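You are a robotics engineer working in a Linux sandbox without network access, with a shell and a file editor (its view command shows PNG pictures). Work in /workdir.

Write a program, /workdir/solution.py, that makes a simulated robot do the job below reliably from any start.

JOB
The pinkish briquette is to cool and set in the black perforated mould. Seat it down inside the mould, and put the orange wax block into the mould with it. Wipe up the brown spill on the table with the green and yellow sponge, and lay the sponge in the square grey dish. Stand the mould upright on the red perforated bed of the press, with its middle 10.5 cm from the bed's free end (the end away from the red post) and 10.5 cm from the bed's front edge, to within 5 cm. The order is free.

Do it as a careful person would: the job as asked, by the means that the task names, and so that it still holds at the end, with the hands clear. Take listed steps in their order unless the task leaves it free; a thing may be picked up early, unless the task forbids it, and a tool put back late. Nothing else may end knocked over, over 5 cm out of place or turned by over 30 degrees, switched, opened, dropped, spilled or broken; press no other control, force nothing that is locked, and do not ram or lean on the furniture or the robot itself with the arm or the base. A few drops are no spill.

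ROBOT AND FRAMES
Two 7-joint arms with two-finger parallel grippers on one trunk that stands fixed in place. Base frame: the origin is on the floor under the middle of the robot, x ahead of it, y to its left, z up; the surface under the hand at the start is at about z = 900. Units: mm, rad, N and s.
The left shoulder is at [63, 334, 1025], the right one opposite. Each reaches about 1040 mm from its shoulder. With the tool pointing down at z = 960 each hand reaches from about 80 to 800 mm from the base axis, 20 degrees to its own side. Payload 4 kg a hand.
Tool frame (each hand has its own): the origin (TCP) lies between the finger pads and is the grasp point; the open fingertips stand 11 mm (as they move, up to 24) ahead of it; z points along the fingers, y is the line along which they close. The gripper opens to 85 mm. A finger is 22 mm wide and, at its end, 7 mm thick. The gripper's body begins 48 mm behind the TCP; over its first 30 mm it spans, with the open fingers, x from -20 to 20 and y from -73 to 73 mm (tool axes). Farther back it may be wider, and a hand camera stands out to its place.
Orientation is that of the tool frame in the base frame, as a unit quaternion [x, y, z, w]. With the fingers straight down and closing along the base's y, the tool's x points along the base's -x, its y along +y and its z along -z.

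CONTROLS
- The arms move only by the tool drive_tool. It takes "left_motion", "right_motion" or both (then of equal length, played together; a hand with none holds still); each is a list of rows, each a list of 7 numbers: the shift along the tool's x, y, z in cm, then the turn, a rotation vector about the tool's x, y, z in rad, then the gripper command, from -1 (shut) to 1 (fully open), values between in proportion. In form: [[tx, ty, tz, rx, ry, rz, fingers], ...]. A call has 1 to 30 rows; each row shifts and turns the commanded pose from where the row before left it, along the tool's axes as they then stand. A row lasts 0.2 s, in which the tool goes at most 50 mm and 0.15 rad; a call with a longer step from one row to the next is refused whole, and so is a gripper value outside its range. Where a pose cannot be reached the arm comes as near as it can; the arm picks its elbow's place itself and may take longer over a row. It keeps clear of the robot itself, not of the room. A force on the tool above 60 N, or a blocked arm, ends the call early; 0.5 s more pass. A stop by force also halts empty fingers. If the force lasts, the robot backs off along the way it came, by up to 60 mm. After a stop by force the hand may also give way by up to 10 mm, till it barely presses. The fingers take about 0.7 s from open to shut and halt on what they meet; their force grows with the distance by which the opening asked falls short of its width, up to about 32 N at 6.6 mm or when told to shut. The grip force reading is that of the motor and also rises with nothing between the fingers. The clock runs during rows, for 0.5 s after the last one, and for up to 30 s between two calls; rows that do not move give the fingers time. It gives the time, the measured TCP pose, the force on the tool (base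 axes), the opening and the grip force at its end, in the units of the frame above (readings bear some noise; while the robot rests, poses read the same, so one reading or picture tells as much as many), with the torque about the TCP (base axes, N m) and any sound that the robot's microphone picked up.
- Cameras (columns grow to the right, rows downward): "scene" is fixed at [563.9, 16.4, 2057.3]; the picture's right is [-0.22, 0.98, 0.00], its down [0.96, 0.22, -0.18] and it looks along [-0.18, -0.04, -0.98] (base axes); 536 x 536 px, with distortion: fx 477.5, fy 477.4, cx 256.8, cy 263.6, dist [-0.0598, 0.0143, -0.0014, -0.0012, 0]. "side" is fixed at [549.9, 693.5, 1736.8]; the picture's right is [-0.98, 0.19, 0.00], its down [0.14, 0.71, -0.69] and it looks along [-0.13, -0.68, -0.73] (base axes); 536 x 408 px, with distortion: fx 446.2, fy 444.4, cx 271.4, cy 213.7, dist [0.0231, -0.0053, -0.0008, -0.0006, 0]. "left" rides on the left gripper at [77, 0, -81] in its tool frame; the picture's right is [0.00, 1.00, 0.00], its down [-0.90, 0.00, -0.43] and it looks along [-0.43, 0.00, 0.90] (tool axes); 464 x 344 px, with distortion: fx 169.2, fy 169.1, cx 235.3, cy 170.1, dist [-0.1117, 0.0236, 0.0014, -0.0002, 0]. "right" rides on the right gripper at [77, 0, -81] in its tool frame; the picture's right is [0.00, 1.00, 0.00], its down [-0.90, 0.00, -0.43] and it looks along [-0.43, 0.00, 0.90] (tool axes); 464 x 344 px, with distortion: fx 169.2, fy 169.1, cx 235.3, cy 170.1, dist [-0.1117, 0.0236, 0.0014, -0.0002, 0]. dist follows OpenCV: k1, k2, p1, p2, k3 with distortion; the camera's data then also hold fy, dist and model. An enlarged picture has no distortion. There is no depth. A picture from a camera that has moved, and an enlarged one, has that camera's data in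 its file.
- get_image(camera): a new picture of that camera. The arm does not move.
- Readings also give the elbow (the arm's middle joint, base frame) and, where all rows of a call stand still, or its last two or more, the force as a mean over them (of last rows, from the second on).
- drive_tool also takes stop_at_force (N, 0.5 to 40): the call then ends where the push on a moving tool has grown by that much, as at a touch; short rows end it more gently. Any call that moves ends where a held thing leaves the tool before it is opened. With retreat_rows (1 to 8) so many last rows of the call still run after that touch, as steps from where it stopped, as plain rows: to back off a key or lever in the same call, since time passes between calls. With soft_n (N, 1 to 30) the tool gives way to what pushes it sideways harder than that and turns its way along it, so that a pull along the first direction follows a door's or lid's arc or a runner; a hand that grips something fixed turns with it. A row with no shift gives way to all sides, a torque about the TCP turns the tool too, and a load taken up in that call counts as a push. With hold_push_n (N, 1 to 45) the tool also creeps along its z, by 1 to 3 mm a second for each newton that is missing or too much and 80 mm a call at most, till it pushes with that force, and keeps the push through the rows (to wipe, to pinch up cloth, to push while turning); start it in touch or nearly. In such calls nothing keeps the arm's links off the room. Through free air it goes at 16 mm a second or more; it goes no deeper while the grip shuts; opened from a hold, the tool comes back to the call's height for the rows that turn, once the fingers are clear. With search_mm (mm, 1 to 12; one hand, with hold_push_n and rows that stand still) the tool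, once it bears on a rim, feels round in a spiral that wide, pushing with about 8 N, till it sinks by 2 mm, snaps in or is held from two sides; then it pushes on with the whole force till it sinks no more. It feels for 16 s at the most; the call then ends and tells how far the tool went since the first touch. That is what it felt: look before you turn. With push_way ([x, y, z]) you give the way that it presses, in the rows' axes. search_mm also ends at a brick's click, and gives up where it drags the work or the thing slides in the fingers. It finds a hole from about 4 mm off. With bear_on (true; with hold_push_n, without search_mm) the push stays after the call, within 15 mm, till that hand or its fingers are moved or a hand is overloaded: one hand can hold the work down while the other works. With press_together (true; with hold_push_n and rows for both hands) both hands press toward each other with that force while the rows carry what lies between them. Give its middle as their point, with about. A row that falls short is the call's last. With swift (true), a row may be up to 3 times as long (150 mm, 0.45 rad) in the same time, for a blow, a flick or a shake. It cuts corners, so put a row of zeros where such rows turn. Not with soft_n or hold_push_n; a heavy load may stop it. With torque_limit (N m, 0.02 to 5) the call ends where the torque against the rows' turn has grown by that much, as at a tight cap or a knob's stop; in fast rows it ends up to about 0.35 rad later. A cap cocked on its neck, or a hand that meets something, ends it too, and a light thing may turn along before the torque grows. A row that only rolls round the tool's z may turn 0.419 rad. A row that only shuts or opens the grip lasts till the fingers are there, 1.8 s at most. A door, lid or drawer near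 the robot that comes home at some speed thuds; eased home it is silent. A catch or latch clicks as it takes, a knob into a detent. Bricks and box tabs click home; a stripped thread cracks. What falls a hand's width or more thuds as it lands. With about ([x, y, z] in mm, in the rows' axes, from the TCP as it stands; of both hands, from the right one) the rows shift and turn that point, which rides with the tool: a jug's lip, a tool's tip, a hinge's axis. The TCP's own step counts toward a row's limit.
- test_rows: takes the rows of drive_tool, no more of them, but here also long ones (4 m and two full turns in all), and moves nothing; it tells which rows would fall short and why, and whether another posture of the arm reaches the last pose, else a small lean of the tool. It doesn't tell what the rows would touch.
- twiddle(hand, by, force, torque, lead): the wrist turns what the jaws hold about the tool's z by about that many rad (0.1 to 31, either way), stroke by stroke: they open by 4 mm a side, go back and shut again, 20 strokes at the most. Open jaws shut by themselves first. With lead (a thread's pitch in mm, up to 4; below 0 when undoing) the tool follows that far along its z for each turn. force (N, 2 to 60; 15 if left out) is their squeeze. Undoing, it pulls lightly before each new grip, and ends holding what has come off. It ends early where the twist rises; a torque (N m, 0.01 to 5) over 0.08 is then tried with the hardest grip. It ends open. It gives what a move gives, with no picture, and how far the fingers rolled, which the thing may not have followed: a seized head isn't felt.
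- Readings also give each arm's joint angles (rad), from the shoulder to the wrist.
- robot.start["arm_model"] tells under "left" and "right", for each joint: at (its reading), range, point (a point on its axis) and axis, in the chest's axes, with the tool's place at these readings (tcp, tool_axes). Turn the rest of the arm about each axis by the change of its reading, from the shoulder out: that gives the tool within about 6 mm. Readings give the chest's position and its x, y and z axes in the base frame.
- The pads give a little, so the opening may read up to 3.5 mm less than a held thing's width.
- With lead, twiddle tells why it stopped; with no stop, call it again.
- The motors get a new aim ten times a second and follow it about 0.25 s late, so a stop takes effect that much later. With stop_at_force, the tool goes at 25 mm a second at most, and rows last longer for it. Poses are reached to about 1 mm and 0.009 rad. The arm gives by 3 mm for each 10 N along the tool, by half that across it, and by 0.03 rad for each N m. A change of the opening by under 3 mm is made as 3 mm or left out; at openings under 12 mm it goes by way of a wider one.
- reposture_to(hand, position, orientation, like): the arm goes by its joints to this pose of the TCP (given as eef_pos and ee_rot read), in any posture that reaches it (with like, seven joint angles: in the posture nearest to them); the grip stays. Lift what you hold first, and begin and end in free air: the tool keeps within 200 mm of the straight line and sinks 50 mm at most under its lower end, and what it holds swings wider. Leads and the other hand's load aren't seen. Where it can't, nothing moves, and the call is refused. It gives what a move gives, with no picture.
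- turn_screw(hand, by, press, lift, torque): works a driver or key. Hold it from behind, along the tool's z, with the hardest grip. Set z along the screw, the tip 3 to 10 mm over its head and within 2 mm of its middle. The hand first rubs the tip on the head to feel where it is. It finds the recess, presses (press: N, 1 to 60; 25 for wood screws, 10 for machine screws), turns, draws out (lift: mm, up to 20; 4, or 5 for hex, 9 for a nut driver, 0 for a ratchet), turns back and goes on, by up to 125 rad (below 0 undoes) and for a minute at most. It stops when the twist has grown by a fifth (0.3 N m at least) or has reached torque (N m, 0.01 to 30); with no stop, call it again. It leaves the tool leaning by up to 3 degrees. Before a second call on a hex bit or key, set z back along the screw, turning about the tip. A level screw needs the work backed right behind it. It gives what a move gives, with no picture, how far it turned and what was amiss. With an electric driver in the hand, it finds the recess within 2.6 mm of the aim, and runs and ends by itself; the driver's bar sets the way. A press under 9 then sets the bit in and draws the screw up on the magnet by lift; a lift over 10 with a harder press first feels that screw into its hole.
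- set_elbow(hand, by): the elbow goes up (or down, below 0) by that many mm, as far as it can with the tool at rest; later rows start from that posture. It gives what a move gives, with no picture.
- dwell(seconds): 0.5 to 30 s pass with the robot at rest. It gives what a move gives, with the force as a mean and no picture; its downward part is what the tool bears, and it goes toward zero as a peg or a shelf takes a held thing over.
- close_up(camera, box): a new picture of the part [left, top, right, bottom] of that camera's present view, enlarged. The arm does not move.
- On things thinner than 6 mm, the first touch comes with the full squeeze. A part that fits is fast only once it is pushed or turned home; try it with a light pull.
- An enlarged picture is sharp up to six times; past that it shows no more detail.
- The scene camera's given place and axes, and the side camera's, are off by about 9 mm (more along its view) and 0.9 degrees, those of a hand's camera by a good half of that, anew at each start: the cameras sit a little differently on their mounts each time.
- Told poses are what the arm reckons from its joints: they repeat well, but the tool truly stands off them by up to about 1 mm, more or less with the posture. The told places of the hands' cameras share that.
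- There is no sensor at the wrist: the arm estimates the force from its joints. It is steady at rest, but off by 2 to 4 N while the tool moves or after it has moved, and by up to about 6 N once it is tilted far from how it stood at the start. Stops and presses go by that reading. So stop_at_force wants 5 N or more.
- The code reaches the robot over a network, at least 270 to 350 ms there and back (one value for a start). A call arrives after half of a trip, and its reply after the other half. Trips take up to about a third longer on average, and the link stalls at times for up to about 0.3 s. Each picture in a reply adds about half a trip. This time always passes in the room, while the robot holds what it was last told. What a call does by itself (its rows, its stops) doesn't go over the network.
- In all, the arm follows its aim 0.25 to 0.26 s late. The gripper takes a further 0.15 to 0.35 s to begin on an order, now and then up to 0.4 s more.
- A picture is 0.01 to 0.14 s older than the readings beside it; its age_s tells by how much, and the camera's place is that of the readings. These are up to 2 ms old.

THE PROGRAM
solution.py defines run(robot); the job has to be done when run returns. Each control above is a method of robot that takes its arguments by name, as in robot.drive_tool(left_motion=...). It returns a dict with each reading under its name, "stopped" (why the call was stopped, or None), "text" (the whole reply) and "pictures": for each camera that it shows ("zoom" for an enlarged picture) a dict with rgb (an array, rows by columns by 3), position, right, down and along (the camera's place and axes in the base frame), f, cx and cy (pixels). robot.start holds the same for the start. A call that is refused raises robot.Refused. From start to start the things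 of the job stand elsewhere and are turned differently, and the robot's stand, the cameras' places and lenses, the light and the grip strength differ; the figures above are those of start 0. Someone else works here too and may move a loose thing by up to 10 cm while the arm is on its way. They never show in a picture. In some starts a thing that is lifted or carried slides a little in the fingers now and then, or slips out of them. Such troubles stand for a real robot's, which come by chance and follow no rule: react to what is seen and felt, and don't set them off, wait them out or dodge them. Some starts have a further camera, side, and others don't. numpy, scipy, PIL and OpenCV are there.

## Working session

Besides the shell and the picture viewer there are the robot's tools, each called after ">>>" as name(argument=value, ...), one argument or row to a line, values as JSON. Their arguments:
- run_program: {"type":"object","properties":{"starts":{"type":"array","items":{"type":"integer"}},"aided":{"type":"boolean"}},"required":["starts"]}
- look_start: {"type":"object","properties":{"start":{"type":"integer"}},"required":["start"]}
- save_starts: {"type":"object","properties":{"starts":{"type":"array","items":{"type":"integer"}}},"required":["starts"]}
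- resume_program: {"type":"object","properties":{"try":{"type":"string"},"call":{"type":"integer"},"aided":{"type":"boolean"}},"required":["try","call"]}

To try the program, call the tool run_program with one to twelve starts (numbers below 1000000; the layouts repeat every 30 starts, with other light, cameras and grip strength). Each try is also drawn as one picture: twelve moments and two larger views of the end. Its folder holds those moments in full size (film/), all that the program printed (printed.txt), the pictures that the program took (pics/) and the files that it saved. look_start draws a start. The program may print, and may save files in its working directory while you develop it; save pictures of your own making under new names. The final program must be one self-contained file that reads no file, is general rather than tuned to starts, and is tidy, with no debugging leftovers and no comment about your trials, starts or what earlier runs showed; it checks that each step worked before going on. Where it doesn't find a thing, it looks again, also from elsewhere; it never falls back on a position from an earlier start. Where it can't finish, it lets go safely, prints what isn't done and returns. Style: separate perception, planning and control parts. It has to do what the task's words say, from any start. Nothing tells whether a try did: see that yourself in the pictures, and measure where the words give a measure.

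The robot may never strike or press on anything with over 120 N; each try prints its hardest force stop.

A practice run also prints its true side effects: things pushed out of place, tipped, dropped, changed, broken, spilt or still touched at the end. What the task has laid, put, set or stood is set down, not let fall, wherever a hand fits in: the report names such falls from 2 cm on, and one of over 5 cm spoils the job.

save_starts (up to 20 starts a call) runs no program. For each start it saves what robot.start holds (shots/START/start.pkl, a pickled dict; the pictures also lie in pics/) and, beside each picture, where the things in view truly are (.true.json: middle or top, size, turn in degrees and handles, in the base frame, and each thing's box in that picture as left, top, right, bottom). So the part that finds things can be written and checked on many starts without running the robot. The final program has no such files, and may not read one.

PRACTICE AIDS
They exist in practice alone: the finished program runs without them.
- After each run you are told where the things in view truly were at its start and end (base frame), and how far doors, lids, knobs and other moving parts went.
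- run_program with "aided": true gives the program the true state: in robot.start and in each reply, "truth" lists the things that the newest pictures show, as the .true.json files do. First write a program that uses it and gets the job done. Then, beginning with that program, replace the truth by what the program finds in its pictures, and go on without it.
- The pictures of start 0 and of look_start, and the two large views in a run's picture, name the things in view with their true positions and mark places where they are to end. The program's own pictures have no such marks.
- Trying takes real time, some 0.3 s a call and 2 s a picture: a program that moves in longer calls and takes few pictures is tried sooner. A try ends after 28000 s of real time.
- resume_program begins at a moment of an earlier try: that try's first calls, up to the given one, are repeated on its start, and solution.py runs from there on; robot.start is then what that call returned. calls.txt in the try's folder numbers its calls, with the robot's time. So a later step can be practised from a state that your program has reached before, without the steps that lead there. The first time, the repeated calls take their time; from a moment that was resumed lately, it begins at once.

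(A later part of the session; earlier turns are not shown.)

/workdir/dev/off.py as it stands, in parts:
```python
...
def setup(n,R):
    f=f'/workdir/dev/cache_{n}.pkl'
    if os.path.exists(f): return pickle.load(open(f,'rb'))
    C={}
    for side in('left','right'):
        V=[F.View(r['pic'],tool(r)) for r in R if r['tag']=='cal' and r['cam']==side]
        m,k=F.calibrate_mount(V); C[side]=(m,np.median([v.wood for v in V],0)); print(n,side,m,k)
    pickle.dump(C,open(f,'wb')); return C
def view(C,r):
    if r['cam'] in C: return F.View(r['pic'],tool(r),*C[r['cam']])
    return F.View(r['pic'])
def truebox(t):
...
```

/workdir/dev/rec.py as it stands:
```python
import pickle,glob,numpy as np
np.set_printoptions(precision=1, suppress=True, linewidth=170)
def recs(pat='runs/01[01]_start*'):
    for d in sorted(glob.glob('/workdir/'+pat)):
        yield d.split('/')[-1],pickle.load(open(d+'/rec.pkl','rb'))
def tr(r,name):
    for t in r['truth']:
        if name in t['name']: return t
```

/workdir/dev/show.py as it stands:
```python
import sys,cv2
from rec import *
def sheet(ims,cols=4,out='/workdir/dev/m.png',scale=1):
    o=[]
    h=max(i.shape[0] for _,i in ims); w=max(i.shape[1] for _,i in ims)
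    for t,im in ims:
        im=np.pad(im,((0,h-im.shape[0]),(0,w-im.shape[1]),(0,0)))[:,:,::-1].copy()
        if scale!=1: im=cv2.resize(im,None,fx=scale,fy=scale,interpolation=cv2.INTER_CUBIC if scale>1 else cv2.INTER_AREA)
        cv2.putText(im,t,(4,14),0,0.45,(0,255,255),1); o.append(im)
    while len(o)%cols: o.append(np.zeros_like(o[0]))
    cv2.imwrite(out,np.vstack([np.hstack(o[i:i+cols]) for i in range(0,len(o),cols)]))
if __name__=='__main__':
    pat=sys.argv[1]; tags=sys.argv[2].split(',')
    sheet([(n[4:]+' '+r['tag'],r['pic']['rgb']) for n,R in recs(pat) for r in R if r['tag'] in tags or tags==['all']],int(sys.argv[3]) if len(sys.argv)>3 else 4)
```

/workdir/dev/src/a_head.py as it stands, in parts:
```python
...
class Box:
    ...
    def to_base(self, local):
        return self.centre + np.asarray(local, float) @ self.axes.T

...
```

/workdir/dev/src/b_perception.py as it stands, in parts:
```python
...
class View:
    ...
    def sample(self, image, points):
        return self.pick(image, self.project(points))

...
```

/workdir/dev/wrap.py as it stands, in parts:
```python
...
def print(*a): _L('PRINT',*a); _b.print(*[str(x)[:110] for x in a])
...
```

View /workdir/dev/m.png

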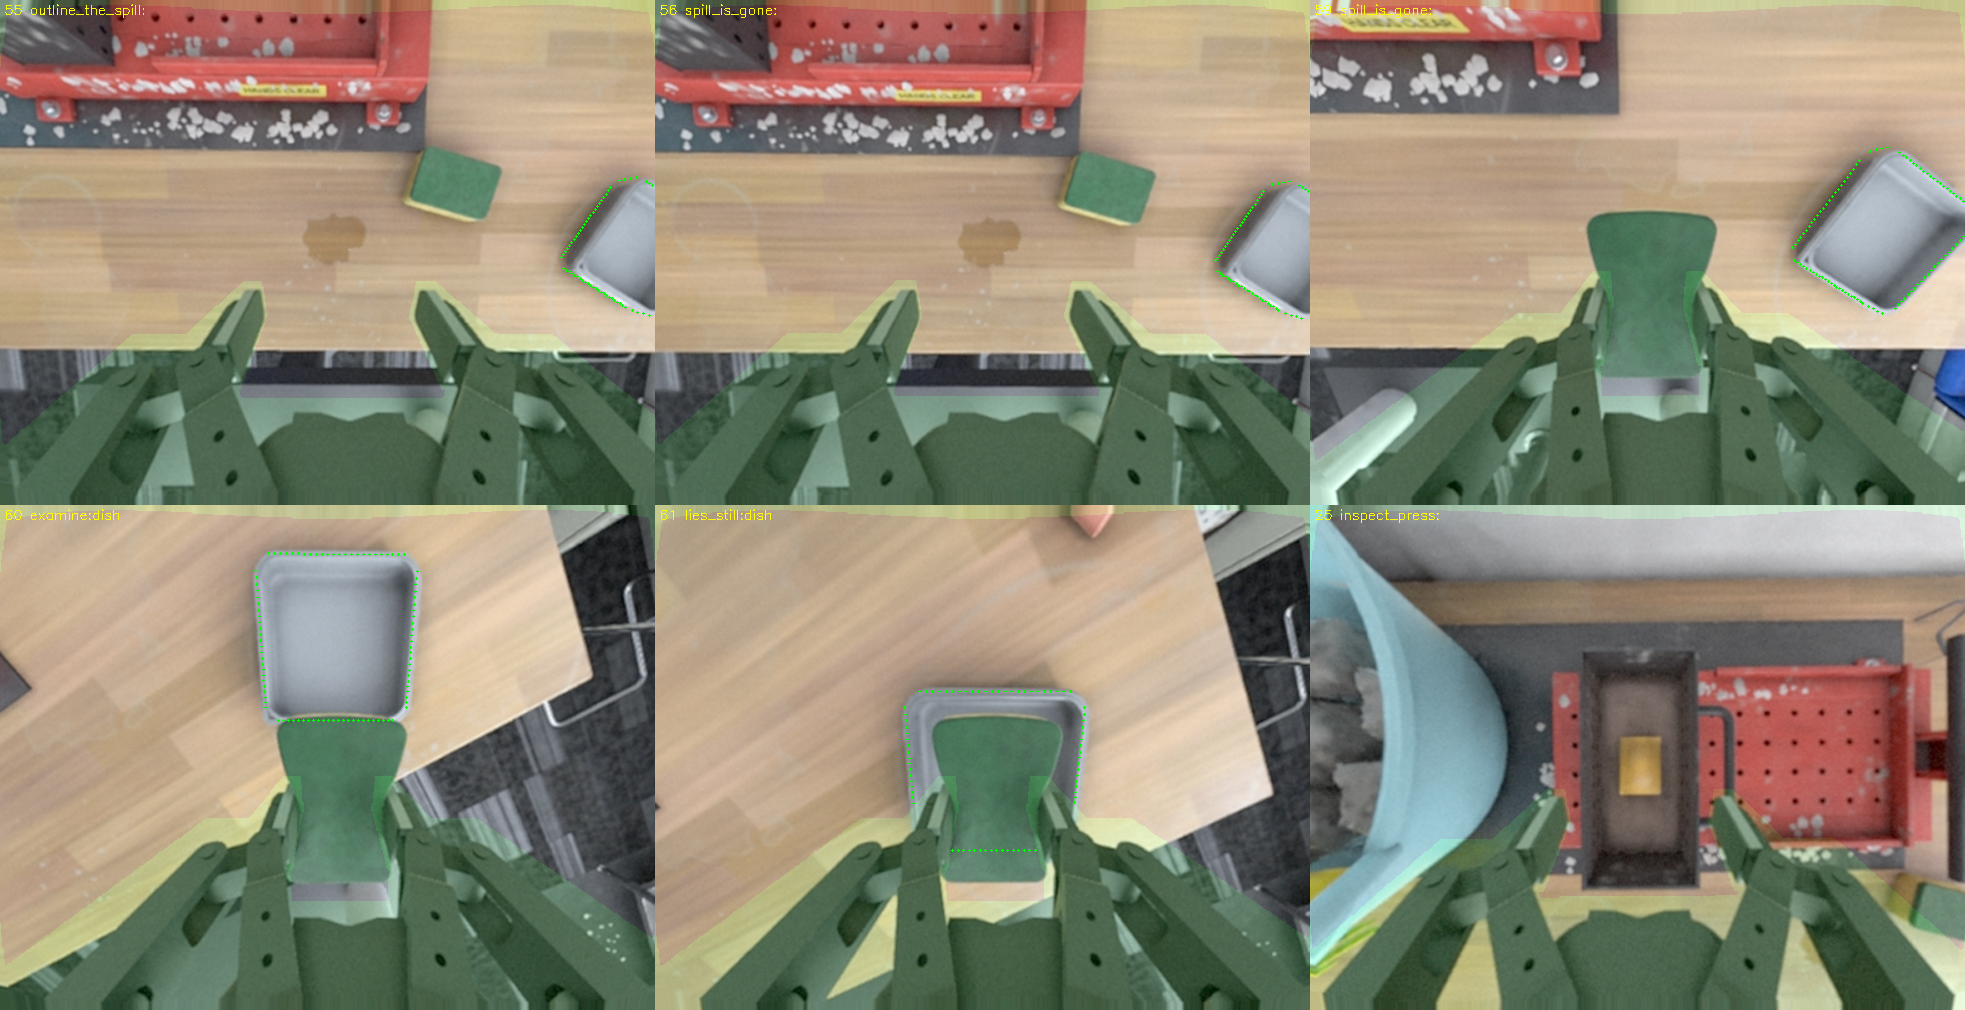

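```bash
cd /workdir/dev; cat > t15.py <<'E'
from off import *
np.set_printoptions(precision=2)
for n,R in recs():
    C=setup(n,R)
    G={r['tag']:r for r in R if r['cam']=='left'}
    o=n[4:]
    for tag in('mould_bed','briq_in','wax_in'):
        r=G[tag]; t=truebox(tr(r,'mould')); v=view(C,r)
        P=t.to_base([(x,y,11) for x in np.r_[np.linspace(-75,-40,6),np.linspace(40,75,6)] for y in np.linspace(-28,28,7)])
        T=v.sample(v.tone,P)
        o+=' | %s %s %s'%(tag[:5],np.percentile(T,10,0),np.percentile(T,90,0))
    print(o)
E
python3 t15.py
```

```text
start2 | mould [-0.28  0.28 -2.31] [ 0.02  0.4  -1.5 ] | briq_ [-0.09  0.21 -0.74] [-0.06  0.25 -0.27] | wax_i [-0.08  0.21 -0.8 ] [-0.05  0.25 -0.53]
start3 | mould [-0.28  0.29 -2.4 ] [-0.05  0.41 -1.62] | briq_ [-0.09  0.22 -0.85] [-0.06  0.25 -0.35] | wax_i [-0.09  0.21 -0.85] [-0.05  0.25 -0.62]
start30 | mould [-0.29  0.3  -2.49] [-0.08  0.4  -1.66] | briq_ [-0.09  0.23 -0.74] [-0.07  0.25 -0.21] | wax_i [-0.09  0.22 -0.87] [-0.06  0.25 -0.57]
start31 | mould [-0.26  0.3  -2.37] [-0.08  0.38 -1.6 ] | briq_ [-0.09  0.22 -0.78] [-0.07  0.25 -0.25] | wax_i [-0.08  0.2  -0.84] [-0.04  0.24 -0.55]
start34 | mould [-0.28  0.29 -2.52] [-0.07  0.4  -1.68] | briq_ [-0.09  0.23 -0.96] [-0.06  0.26 -0.34] | wax_i [-0.09  0.22 -0.93] [-0.05  0.25 -0.57]
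start35 | mould [-0.3   0.28 -2.51] [ 0.    0.42 -1.61] | briq_ [-0.1   0.21 -0.87] [-0.06  0.25 -0.31] | wax_i [-0.09  0.2  -1.  ] [-0.05  0.25 -0.67]
start36 | mould [-0.31  0.28 -2.55] [-0.03  0.44 -1.58] | briq_ [-0.1   0.21 -0.82] [-0.05  0.26 -0.25] | wax_i [-0.09  0.2  -0.75] [-0.04  0.26 -0.43]
start37 | mould [-0.29  0.31 -2.39] [-0.06  0.41 -1.67] | briq_ [-0.09  0.23 -0.77] [-0.07  0.26 -0.23] | wax_i [-0.09  0.22 -0.83] [-0.05  0.25 -0.53]
start38 | mould [-0.28  0.3  -2.34] [ 0.02  0.4  -1.46] | briq_ [-0.09  0.22 -0.83] [-0.06  0.25 -0.33] | wax_i [-0.09  0.21 -0.78] [-0.06  0.25 -0.51]
start40 | mould [-0.3   0.28 -2.39] [ 0.01  0.39 -1.55] | briq_ [-0.09  0.22 -0.86] [-0.05  0.26 -0.33] | wax_i [-0.09  0.21 -0.83] [-0.04  0.25 -0.57]
start41 | mould [-0.26  0.3  -2.27] [-0.01  0.38 -1.59] | briq_ [-0.09  0.22 -0.82] [-0.06  0.25 -0.33] | wax_i [-0.08  0.21 -0.78] [-0.05  0.24 -0.48]
start43 | mould [-0.28  0.26 -2.53] [-0.02  0.39 -1.59] | briq_ [-0.09  0.21 -0.87] [-0.06  0.24 -0.26] | wax_i [-0.08  0.19 -1.  ] [-0.03  0.24 -0.69]
```

```bash
cd /workdir/dev; ls; cat build.sh; wc -l src/*; cat src/a_head.py src/b_perception.py
```

```text
build.sh
cache_010_start2.pkl
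cache_010_start3.pkl
cache_011_start30.pkl
cache_011_start31.pkl
cache_011_start34.pkl
cache_011_start35.pkl
cache_011_start36.pkl
cache_011_start37.pkl
cache_011_start38.pkl
cache_011_start40.pkl
cache_011_start41.pkl
cache_011_start43.pkl
cal.pkl
cal0.py
col.py
data.py
e1.py
e2.py
e3.py
e4.py
e5.py
e6.py
final.py
lib0.py
lib1.py
m.png
m0.png
m1.png
m2.png
mont.py
off.py
quiet.py
r2.py
rec.py
show.py
src
t1.py
t10.py
t11.py
t12.py
t13.py
t14.py
t15.py
t2.py
t3.py
t4.py
t5.py
t6.py
t7.py
t8.py
t9.py
tab.py
wrap.py
cd /workdir/dev; cat src/*.py > final.py; cat final.py wrap.py > ../solution.py
  151 src/a_head.py
  420 src/b_perception.py
  169 src/c_planning.py
  106 src/d_control.py
  350 src/e_job.py
 1196 total
"""Stand the mould on the press, fill it with the briquette and the wax, and wipe up the spill.

Lengths are in mm and angles in degrees, in the base frame unless a name says otherwise.
The parts are: shared geometry, perception, planning, control, and the job itself.
"""
import itertools
from collections import Counter
from dataclasses import dataclass, replace

import cv2
import numpy as np
from scipy.optimize import least_squares
from scipy.spatial import Delaunay, cKDTree
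from scipy.spatial.transform import Rotation

# ======================================================================================
# Geometry and the things of the job
# ======================================================================================

TABLE = 900.0
UP = np.array([0.0, 0.0, 1.0])

# Colours are ranges of (log red/green, log blue/green, log green), less those of the table's wood.
WOOD = [((-0.09, 0.14), (-0.25, 0.13), (-0.9, 0.7))]
BLACK = [((-0.6, 0.25), (0.0, 0.8), (-9.0, -1.05))]
DARK = [((-0.6, -0.05), (0.16, 0.8), (-9.0, -0.45)), ((-0.6, 0.25), (0.0, 0.8), (-9.0, -1.4))]
GREY = [((-0.36, -0.17), (0.24, 0.46), (-1.0, 0.6))]
PINK = [((-0.16, -0.03), (0.13, 0.285), (-1.0, 0.6))]
ORANGE = [((-0.06, 0.22), (-1.0, -0.28), (-0.8, 0.8))]
GREEN = [((-1.05, -0.45), (-0.35, 0.15), (-1.3, 0.2))]
YELLOW = [((-0.5, -0.08), (-2.5, -0.2), (-1.2, 0.9))]
RED = [((0.35, 2.0), (0.0, 0.6), (-1.9, 0.3))]
BLUE = [((-1.2, -0.42), (0.3, 0.7), (-0.6, 0.9))]
BROWN = [((0.04, 0.17), (-0.33, -0.1), (-0.6, -0.08))]


@dataclass(frozen=True, eq=False)
class Thing:
    """A box-like thing: length, width and height, the radius of its edges, and its colours."""
    name: str
    size: tuple
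    rounding: float
    colours: list
    edge_colours: list = None
    content_colours: tuple = ()


MOULD = Thing("mould", (195, 95, 100), 1.5, BLACK, DARK, PINK + ORANGE)
BRIQUETTE = Thing("briquette", (178, 80, 57), 8, PINK)
WAX = Thing("wax block", (50, 35, 22), 3, ORANGE)
SPONGE = Thing("sponge", (91, 63, 33), 3, GREEN + YELLOW)
DISH = Thing("dish", (130, 130, 25), 4, GREY, None, GREEN + YELLOW)
BED = Thing("press bed", (483, 213, 45), 0, RED)

MOULD_WALL, DISH_FLOOR = 4.0, 5.0
HANDLE_CORNER = np.array([50.0, 80.0, 30.0])    # from the mould's middle; its width axis points to the handle
GOAL_MARGIN = 105.0
FINGER_HALF_WIDTH = 11.0


def direction(angle):
    return np.array([np.cos(np.radians(angle)), np.sin(np.radians(angle)), 0.0])


def bearing(vector):
    return float(np.degrees(np.arctan2(vector[1], vector[0])))


def turn(axis, angle):
    return Rotation.from_euler(axis, angle, degrees=True).as_matrix()


def nearest_turn(angle, wanted, period=180.0):
    """The angle, give or take whole periods, that lies nearest to the wanted one."""
    return angle + period * round((wanted - angle) / period)


def at_height(point, z):
    return np.array([point[0], point[1], z], float)


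def flat_distance(a, b):
    return float(np.hypot(a[0] - b[0], a[1] - b[1]))


@dataclass(frozen=True, eq=False)
class Box:
    """Where a thing is: its middle, and its length, width and height axes as columns."""
    thing: Thing
    centre: np.ndarray
    axes: np.ndarray

    @classmethod
    def standing(cls, thing, point, yaw, support):
        return cls(thing, at_height(point, support + thing.size[2] / 2), turn("z", yaw))

    @property
    def half(self):
        return np.array(self.thing.size) / 2

    @property
    def yaw(self):
        return bearing(self.axes[:, 0])

    @property
    def top(self):
        return float(self.centre[2] + np.abs(self.axes[2]) @ self.half)

    @property
    def bottom(self):
        return float(self.centre[2] - np.abs(self.axes[2]) @ self.half)

    @property
    def corners(self):
        return self.to_base(np.array(list(itertools.product((-1, 1), repeat=3))) * self.half)

    def to_base(self, local):
        return self.centre + np.asarray(local, float) @ self.axes.T

    def to_local(self, points):
        return (np.asarray(points, float) - self.centre) @ self.axes

    def covers(self, points, margin=0.0):
        """Whether the points lie over the thing's outline, widened by the margin."""
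        return np.all(np.abs(self.to_local(points)[..., :2]) <= self.half[:2] + margin, axis=-1)

    def distance(self, points):
        return np.linalg.norm(np.maximum(np.abs(self.to_local(points)) - self.half, 0), axis=-1)

    def matches(self, other, along, across, angle):
        """Whether the other box lies in this one's place, to within these margins."""
        period = 90 if self.half[0] == self.half[1] else 180
        offset = np.abs(self.to_local(other.centre))
        twist = abs(nearest_turn(other.yaw, self.yaw, period) - self.yaw)
        return offset[0] <= along and offset[1] <= across and twist <= angle

    def moved(self, shift=(0, 0, 0), spin=(0, 0, 0)):
        """The box shifted along and turned about its own axes."""
        rotation = Rotation.from_rotvec(spin, degrees=True).as_matrix()
        return Box(self.thing, self.to_base(shift), self.axes @ rotation)


def fingertip_lead(opening):
    """How far the fingertips stand ahead of the TCP."""
    return float(np.interp(opening, [0, 25, 50, 70, 80, 85], [24, 23.5, 20.5, 16, 13, 11]))


class Setback(Exception):
    """A step did not go as planned."""


# ======================================================================================
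# Perception
# ======================================================================================

class Grid:
    """A level raster over the table; rows run along x, columns along y."""

    def __init__(self, low, high, step):
        self.low, self.step = np.array(low[:2], float), step
        spans = [np.arange(low[i], high[i], step) for i in (0, 1)]
        self.xy = np.stack(np.meshgrid(*spans, indexing="ij"), axis=-1)

    @classmethod
    def around(cls, point, radius, step):
        return cls(np.array(point[:2]) - radius, np.array(point[:2]) + radius, step)

    @classmethod
    def workspace(cls, step):
        return cls((100, -850), (1050, 850), step)

    def points(self, z):
        return np.dstack([self.xy, np.full(self.xy.shape[:2], z)])


def log_colour(rgb):
    red, green, blue = np.moveaxis(np.log(rgb.astype(np.float32) + 6), -1, 0)
    return np.dstack([red - green, blue - green, green])


def gripper_parts(opening):
    """Corner points of convex parts that enclose the gripper, in the tool's axes."""
    tip, gap = fingertip_lead(opening), opening / 2

    def section(half_x, y_from, y_to, z):
        return [(x, y, z) for x in (-half_x, half_x) for y in (y_from, y_to)]

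    finger = section(12, gap - 1, gap + 9, tip + 1) + section(13, gap - 1, gap + 17, tip - 40)
    links = section(19, gap, gap + 29, tip - 41) + section(20, 10, 73, -74)
    palm = section(20, -42, 42, -51) + section(38, -45, 45, -76)
    parts = [np.array(part, float) for part in (finger, links, palm)]
    return parts + [part * [1, -1, 1] for part in parts[:2]]


class View:
    """A picture without lens distortion, with its camera's place and what of it shows the room."""

    def __init__(self, picture, tool=None, mount=np.zeros(6), wood=None):
        self.tool = tool
        self.origin = np.array(picture["position"], float)
        self.axes = np.array([picture[axis] for axis in ("right", "down", "along")], float).T
        if tool is not None:
            self.origin = self.origin + tool.axes @ mount[:3]
            correction = Rotation.from_rotvec(mount[3:], degrees=True).as_matrix()
            self.axes = tool.axes @ correction @ tool.axes.T @ self.axes
        self._undistort(picture)
        if tool is not None:
            self._hide_gripper()
        self.tone = log_colour(cv2.GaussianBlur(self.rgb, (0, 0), 0.6))
        self.wood = self._wood_colour() if wood is None else wood
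        self.tone -= self.wood
        self._masks = {}

    def _undistort(self, picture):
        rgb = np.ascontiguousarray(picture["rgb"], dtype=np.uint8)
        pad = 30
        self.focal = float(picture["f"])
        self.middle = np.array([picture["cx"] + pad, picture["cy"] + pad])
        lens = np.array([[self.focal, 0, picture["cx"]],
                         [0, picture.get("fy", self.focal), picture["cy"]], [0, 0, 1]])
        ideal = np.array([[self.focal, 0, self.middle[0]], [0, self.focal, self.middle[1]], [0, 0, 1]])
        height, width = rgb.shape[:2]
        u, v = cv2.initUndistortRectifyMap(lens, np.array(picture.get("dist", np.zeros(5)), float), None,
                                           ideal, (width + 2 * pad, height + 2 * pad), cv2.CV_32FC1)
        self.rgb = cv2.remap(rgb, u, v, cv2.INTER_CUBIC, borderMode=cv2.BORDER_REPLICATE)
        self.seen = ((u > 1) & (u < width - 2) & (v > 1) & (v < height - 2)).astype(np.float32)

    def _hide_gripper(self):
        for part in gripper_parts(self.tool.opening):
            self.hide(self.tool.position + part @ self.tool.axes.T)

    def hide(self, corners):
        """Leave out what lies behind the convex body with these corners."""
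        pixels = np.round(self.project(corners)).astype(np.int32)
        cv2.fillConvexPoly(self.seen, cv2.convexHull(pixels), 0.0)

    def _wood_colour(self):
        points = Grid.workspace(8).points(TABLE)
        tones = self.sample(self.tone, points)[self.shows(points)]
        warm = (tones[:, 0] > 0.08) & (tones[:, 0] < 0.5) & (tones[:, 1] < -0.15)
        return np.median(tones[warm], axis=0) if warm.any() else np.float32([0.25, -0.33, 4.8])

    def depth(self, points):
        return (points - self.origin) @ self.axes[:, 2]

    def project(self, points):
        local = (points - self.origin) @ self.axes
        return self.middle + self.focal * local[..., :2] / np.maximum(local[..., 2:], 5.0)

    @staticmethod
    def pick(image, pixels):
        table = np.float32(pixels).reshape(len(pixels), -1, 2)
        values = cv2.remap(image, table[..., 0], table[..., 1], cv2.INTER_LINEAR)
        return values.reshape(pixels.shape[:-1] + image.shape[2:])

    def sample(self, image, points):
        return self.pick(image, self.project(points))

    def shows(self, points):
        return (self.depth(points) > 10) & (self.sample(self.seen, points) > 0.99)

    def mask(self, colours):
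        key = tuple(colours)
        if key not in self._masks:
            hits = [cv2.inRange(self.tone, *map(tuple, np.transpose(ranges))) for ranges in colours]
            self._masks[key] = np.float32(np.any(hits, axis=0))
        return self._masks[key]


def colour_share(views, colours, points):
    """For each point, the share of the views that show it in these colours, and how many show it."""
    shown = [view.shows(points) for view in views]
    hits = sum(view.sample(view.mask(colours), points) * seen for view, seen in zip(views, shown))
    count = np.sum(shown, axis=0)
    return np.float32(hits / np.maximum(count, 1)), count


def table_features(view, grid):
    """Upright SIFT features of the view laid flat on the table: their places and descriptors."""
    points = grid.points(TABLE + 10)
    flat = view.sample(cv2.cvtColor(view.rgb, cv2.COLOR_RGB2GRAY), points)
    usable = cv2.erode(np.uint8(view.shows(points)), np.ones((11, 11), np.uint8))
    sift = cv2.SIFT_create(contrastThreshold=0.01)
    keys = list({key.pt: key for key in sift.detect(flat, usable)}.values())
    for key in keys:
        key.angle = 0
    keys, descriptors = sift.compute(flat, keys)
    places = [at_height(grid.low + grid.step * np.array(key.pt[::-1]), TABLE + 10) for key in keys]
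    return np.array(places), descriptors


def matching_places(first, second):
    """The places of the features that two flattened views have in common."""
    (places_a, looks_a), (places_b, looks_b) = first, second
    if min(len(places_a), len(places_b)) < 2:
        return np.zeros((0, 3)), np.zeros((0, 3))
    unlike = np.sqrt(np.abs((looks_a ** 2).sum(1)[:, None] + (looks_b ** 2).sum(1) - 2 * looks_a @ looks_b.T))
    unlike[np.linalg.norm(places_a[:, None] - places_b, axis=-1) > 70] = 1e4
    best, (lowest, runner_up) = unlike.argmin(1), np.sort(unlike, axis=1)[:, :2].T
    good = (lowest < 0.75 * runner_up) & (lowest < 250) & (unlike.argmin(0)[best] == np.arange(len(best)))
    return places_a[good], places_b[best[good]]


def calibrate_mount(views):
    """The shift and turn of a hand camera on its mount that make its lines of sight meet."""
    grid = Grid.workspace(1.5)
    features = [table_features(view, grid) for view in views]
    pairs = [(views[i], views[j], *matching_places(features[i], features[j]))
             for i, j in itertools.combinations(range(len(views)), 2)]

    def sight(view, places, mount):
        tool = view.tool.axes
        correction = tool @ Rotation.from_rotvec(mount[3:], degrees=True).as_matrix() @ tool.T
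        return view.origin + tool @ mount[:3], (places - view.origin) @ correction.T

    def misses(mount, noise):
        gaps = [noise * mount / [6, 6, 6, 0.6, 0.6, 0.6]]
        for view_a, view_b, places_a, places_b in pairs:
            (origin_a, rays_a), (origin_b, rays_b) = sight(view_a, places_a, mount), sight(view_b, places_b, mount)
            across = np.cross(rays_a, rays_b)
            gaps.append(across @ (origin_b - origin_a) / np.linalg.norm(across, axis=1))
        return np.concatenate(gaps)

    mount = np.zeros(6)
    for noise in (4.0, 1.5, 0.7):
        mount = least_squares(misses, mount, args=(noise,), loss="cauchy", f_scale=noise).x
    return mount


def outline_kernel(thing, yaw, step):
    """Masks of a thing's top and of a band round it."""
    band, gap = 16.0, 4.0
    reach = int((np.hypot(*thing.size[:2]) / 2 + band + gap) / step) + 1
    offsets = np.stack(np.meshgrid(*[np.arange(-reach, reach + 1) * step] * 2, indexing="ij"), axis=-1)
    beyond = np.max(np.abs(offsets @ turn("z", yaw)[:2, :2]) - np.array(thing.size[:2]) / 2, axis=-1)
    return np.float32(beyond < -gap / 2), np.float32((beyond > gap) & (beyond < gap + band))


def search(views, thing, support, grid, allowed):
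    """Rough places where the thing's colour fills its outline and stops there, the best first."""
    points = grid.points(support + 0.8 * thing.size[2])
    share, count = colour_share(views, thing.colours, points)
    seen = np.float32(count > 0)
    best_score, best_yaw = np.full(seen.shape, -1.0), np.zeros(seen.shape)
    for yaw in np.arange(0, 90 if thing.size[0] == thing.size[1] else 180, 7.5):
        inside, band = (cv2.filter2D(share * seen + doubt * (1 - seen), -1, kernel / kernel.sum())
                        for kernel, doubt in zip(outline_kernel(thing, yaw, grid.step), (0.4, 0.3)))
        score = inside - 0.7 * band
        best_yaw = np.where(score > best_score, yaw, best_yaw)
        best_score = np.maximum(score, best_score)
    best_score[~allowed(points)] = -1.0
    places = []
    while len(places) < 3 and best_score.max() > 0.3:
        cell = np.unravel_index(best_score.argmax(), best_score.shape)
        places.append(Box.standing(thing, points[cell], best_yaw[cell], support))
        best_score[np.linalg.norm(points - points[cell], axis=-1) < thing.size[1] / 2] = -1.0
    return places


def silhouette(view, box):
    """Points on the box's outline as seen in the view: local places, pixels and outward normals."""
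    half = box.half - box.thing.rounding
    eye = box.to_local(view.origin)
    places, along = [], []
    for axis in range(3):
        i, j = (axis + 1) % 3, (axis + 2) % 3
        for sign_i, sign_j in itertools.product((-1, 1), repeat=2):
            if (sign_i * eye[i] > half[i]) != (sign_j * eye[j] > half[j]):
                edge = np.zeros((int(np.clip(half[axis] / 2.5, 4, 30)), 3))
                edge[:, axis] = np.linspace(-0.88, 0.88, len(edge)) * half[axis]
                edge[:, i], edge[:, j] = sign_i * half[i], sign_j * half[j]
                places.append(edge)
                along.append(np.tile(box.axes[:, axis], (len(edge), 1)))
    if not places:
        return np.zeros((0, 3)), np.zeros((0, 2)), np.zeros((0, 2))
    places, along = np.vstack(places), np.vstack(along)
    points = box.to_base(places)
    across = np.cross(points - view.origin, along)
    across *= np.sign(np.sum(across * (points - box.centre), axis=1))[:, None]
    normals = across @ view.axes[:, :2]
    normals /= np.linalg.norm(normals, axis=1, keepdims=True) + 1e-9
    across /= np.linalg.norm(across, axis=1, keepdims=True) + 1e-9
    points = points + box.thing.rounding * across
    keep = view.shows(points)
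    return box.to_local(points)[keep], view.project(points)[keep], normals[keep]


def find_edges(view, box, colours, reach):
    """Where the thing's colour ends, within reach (mm) of its outline, and how many spots were tried."""
    places, pixels, normals = silhouette(view, box)
    if not len(places):
        return places, pixels, normals, 0
    span = max(reach * view.focal / np.median(view.depth(box.to_base(places))), 1.5)
    flank = 6
    steps = np.arange(-round(2 * span) - flank, round(2 * span) + flank + 1) / 2
    lines = pixels[:, None] + steps[None, :, None] * normals[:, None]
    inside = view.pick(view.mask(colours), lines)
    seen = view.pick(view.seen, lines) > 0.99
    change = np.linalg.norm(np.gradient(view.pick(view.rgb, lines).astype(np.float32), axis=1), axis=-1)
    middle = np.cumsum(np.where(seen, inside - 0.5, 0), axis=1)[:, flank:-flank].argmax(axis=1) + flank
    rows = np.arange(len(places))[:, None]
    window = middle[:, None] + np.arange(-flank, flank + 1)
    before, after = inside[rows, window[:, :flank]].mean(1), inside[rows, window[:, flank + 1:]].mean(1)
    found = (before - after > 0.5) & seen[rows, window].all(1)
    weights = change[rows, window[:, 2:-2]] ** 3 + 1e-6
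    offsets = np.sum(weights * steps[window[:, 2:-2]], axis=1) / weights.sum(1)
    edges = pixels + offsets[:, None] * normals
    return places[found], edges[found], normals[found], len(places)


ON_LEVEL = (0, 1, 5)     # free to shift along its length and width, and to turn about its height
SIDEWAYS = (1, 5)        # the same, but not along its length
ANY_LEVEL = (0, 1, 2, 5)  # the same, and free to shift along its height


def fit(views, box, freedom=ON_LEVEL):
    """Fit the box's outline to the edges in the views; gives the box and the share of edges that agree."""
    def varied(start, values):
        motion = np.zeros(6)
        motion[list(freedom)] = values
        return start.moved(motion[:3], motion[3:])

    def misses(values, start, edges):
        trial = varied(start, values)
        gaps = [np.sum((view.project(trial.to_base(places)) - pixels) * normals, axis=1)
                for view, (places, pixels, normals, _) in zip(views, edges)]
        return np.concatenate(gaps + [0.03 * values])

    thing, agreement = box.thing, 0.0
    for reach in (22, 14, 9, 6, 3):
        colours = thing.edge_colours if thing.edge_colours and reach < 9 else thing.colours
        edges = [find_edges(view, box, colours, min(reach, thing.size[1] / 3)) for view in views]
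        values = least_squares(misses, np.zeros(len(freedom)), args=(box, edges), bounds=(-reach, reach),
                               loss="cauchy", f_scale=max(reach / 4, 0.7)).x
        gaps = misses(values, box, edges)[:-len(freedom)]
        agreement = np.sum(np.abs(gaps) < 1.6) / max(sum(tried for *_, tried in edges), 30)
        box = varied(box, values)
    return box, float(agreement)


def filling(views, box):
    """The share of the thing's top that has its colour, where the views show enough of it."""
    spread = np.linspace(-0.8, 0.8, 9)
    points = box.to_base(np.array([(x, y, 1.0) for x in spread for y in spread]) * box.half)
    share, count = colour_share(views, [*box.thing.colours, *box.thing.content_colours], points)
    return float(share[count > 0].mean()) if np.mean(count > 0) > 0.25 else 0.0


def handle_contrast(views, mould, shifts):
    """How much darker than their surroundings the handle's arms and bar are, for shifts along the mould."""
    x, y, z = HANDLE_CORNER
    arms = [(end, out, z) for end in (-x, x) for out in np.linspace(y - 22, y - 10, 5)], (10, 0, 0)
    bar = [(along, y, z) for along in np.linspace(12 - x, x - 12, 10)], (0, 10, 0)
    contrasts = []
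    for places, across in (arms, bar):
        local = np.array(places) + np.outer(shifts, (1, 0, 0))[:, None]
        lines = mould.to_base(local[:, :, None] + np.outer((-1, 0, 1), across))
        total, count = 0.0, 0
        for view in views:
            red = view.sample(view.tone[..., 0] + view.tone[..., 2], lines)
            shown = view.shows(lines).all(axis=-1)
            total = total + np.sum(shown * np.clip(red[..., ::2].min(axis=-1) - red[..., 1], -0.3, 1.5), axis=1)
            count = count + shown.sum(axis=1)
        contrasts.append(total / np.maximum(count, 5))
    return contrasts


def align_by_handle(views, mould):
    """The mould turned so that its width axis points to the handle, and centred on it where that shows."""
    shifts = np.arange(-80.0, 81.0)
    turned = [mould, mould.moved(spin=(0, 0, 180))]
    contrasts = [handle_contrast(views, box, shifts) for box in turned]
    scores = [arms + bar for arms, bar in contrasts]
    side = int(np.argmax(np.max(scores, axis=1)))
    peak, arms = scores[side].argmax(), contrasts[side][0]
    if arms[peak] < 0.25:
        return turned[side], False
    weights = np.maximum(arms - arms[peak] / 2, 0) * (np.abs(shifts - shifts[peak]) < 7)
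    return turned[side].moved((np.average(shifts, weights=weights), 0, 0)), True


def refine(views, guess):
    """The exact place of a thing near the guess, and how well the views bear it out."""
    box, agreement = fit(views, guess)
    if box.thing is MOULD:
        box, centred = align_by_handle(views, box)
        if centred:
            box, agreement = fit(views, box, SIDEWAYS)
            box, _ = align_by_handle(views, box)
    filled = filling(views, box)
    return box, agreement + filled if agreement > 0.3 and filled > 0.45 else 0.0


def locate(views, guesses):
    """The guess that the views bear out best, made exact, or None."""
    box, score = max((refine(views, guess) for guess in guesses), key=lambda item: item[1], default=(None, 0))
    return box if score > 1.0 else None


def table_outline(views):
    """A test that tells which points lie over the table."""
    grid = Grid.workspace(8)
    share, _ = colour_share(views, WOOD, grid.points(TABLE))
    wood = cv2.morphologyEx(np.uint8(share > 0.5), cv2.MORPH_OPEN, np.ones((3, 3), np.uint8))
    _, labels, stats, _ = cv2.connectedComponentsWithStats(wood)
    large = 1 + np.flatnonzero(stats[1:, cv2.CC_STAT_AREA] > 0.25 * stats[1:, cv2.CC_STAT_AREA].max())
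    hull = Delaunay(grid.xy[np.isin(labels, large)])
    return lambda points: hull.find_simplex(points[..., :2]) >= 0


def find_bed(views, on_table):
    """The press's bed, with its length axis pointing from the post to the free end, or None."""
    bed = locate(views, search(views, BED, TABLE, Grid.workspace(4), on_table))
    if bed is None:
        return None
    columns = [[(inset - bed.half[0], y, z) for z in range(80, 200, 12)]
               for inset in range(0, 50, 8) for y in (-15, 0, 15)]
    return max((bed, bed.moved(spin=(0, 0, 180))),
               key=lambda box: colour_share(views, RED, box.to_base(columns))[0].mean(axis=1).max())


def find_spill(views, grid, allowed):
    """The points of the table that the largest brown patch covers, or None."""
    points = grid.points(TABLE)
    share, _ = colour_share(views, BROWN, points)
    patches = np.uint8((cv2.GaussianBlur(share, (0, 0), 3 / grid.step) > 0.3) & allowed(points))
    count, labels, stats, _ = cv2.connectedComponentsWithStats(patches)
    if count < 2 or stats[1:, cv2.CC_STAT_AREA].max() * grid.step ** 2 < 1000:
        return None
    return points[labels == 1 + stats[1:, cv2.CC_STAT_AREA].argmax()]


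def spill_left(views, spill):
    """The share of the spill's points that are still brown, or out of sight."""
    share, count = colour_share(views, BROWN, spill)
    return float(np.mean((share > 0.5) | (count == 0)))


def find_tub(views):
    """Points in the air that look like the blue tub or its yellow gloves from all sides."""
    layers = [Grid.workspace(12).points(z) for z in np.arange(TABLE + 50, TABLE + 270, 15)]
    shares = [colour_share(views, BLUE + YELLOW, points) for points in layers]
    return np.vstack([points[(share > 0.6) & (count >= 2)] for points, (share, count) in zip(layers, shares)])


class Eyes:
    """Takes pictures and makes views of them."""

    def __init__(self, robot):
        self.robot = robot
        self.calibration = {}

    def picture(self, camera):
        return self.robot.get_image(camera=camera)["pictures"][camera]

    def calibrate(self, side, shots):
        """Calibrate a hand camera by its pictures, each with the tool's pose; gives their views."""
        rough = [View(picture, tool) for picture, tool in shots]
        self.calibration[side] = calibrate_mount(rough), np.median([view.wood for view in rough], axis=0)
        return [View(picture, tool, *self.calibration[side]) for picture, tool in shots]

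    def hand_view(self, side, tool, held=None):
        view = View(self.picture(side), tool, *self.calibration[side])
        if held is not None:
            view.hide(held.centre + 1.1 * (held.corners - held.centre))
        return view

    def fixed_views(self):
        return [View(self.picture(camera)) for camera in ("scene", "side") if camera in self.robot.start["pictures"]]
```

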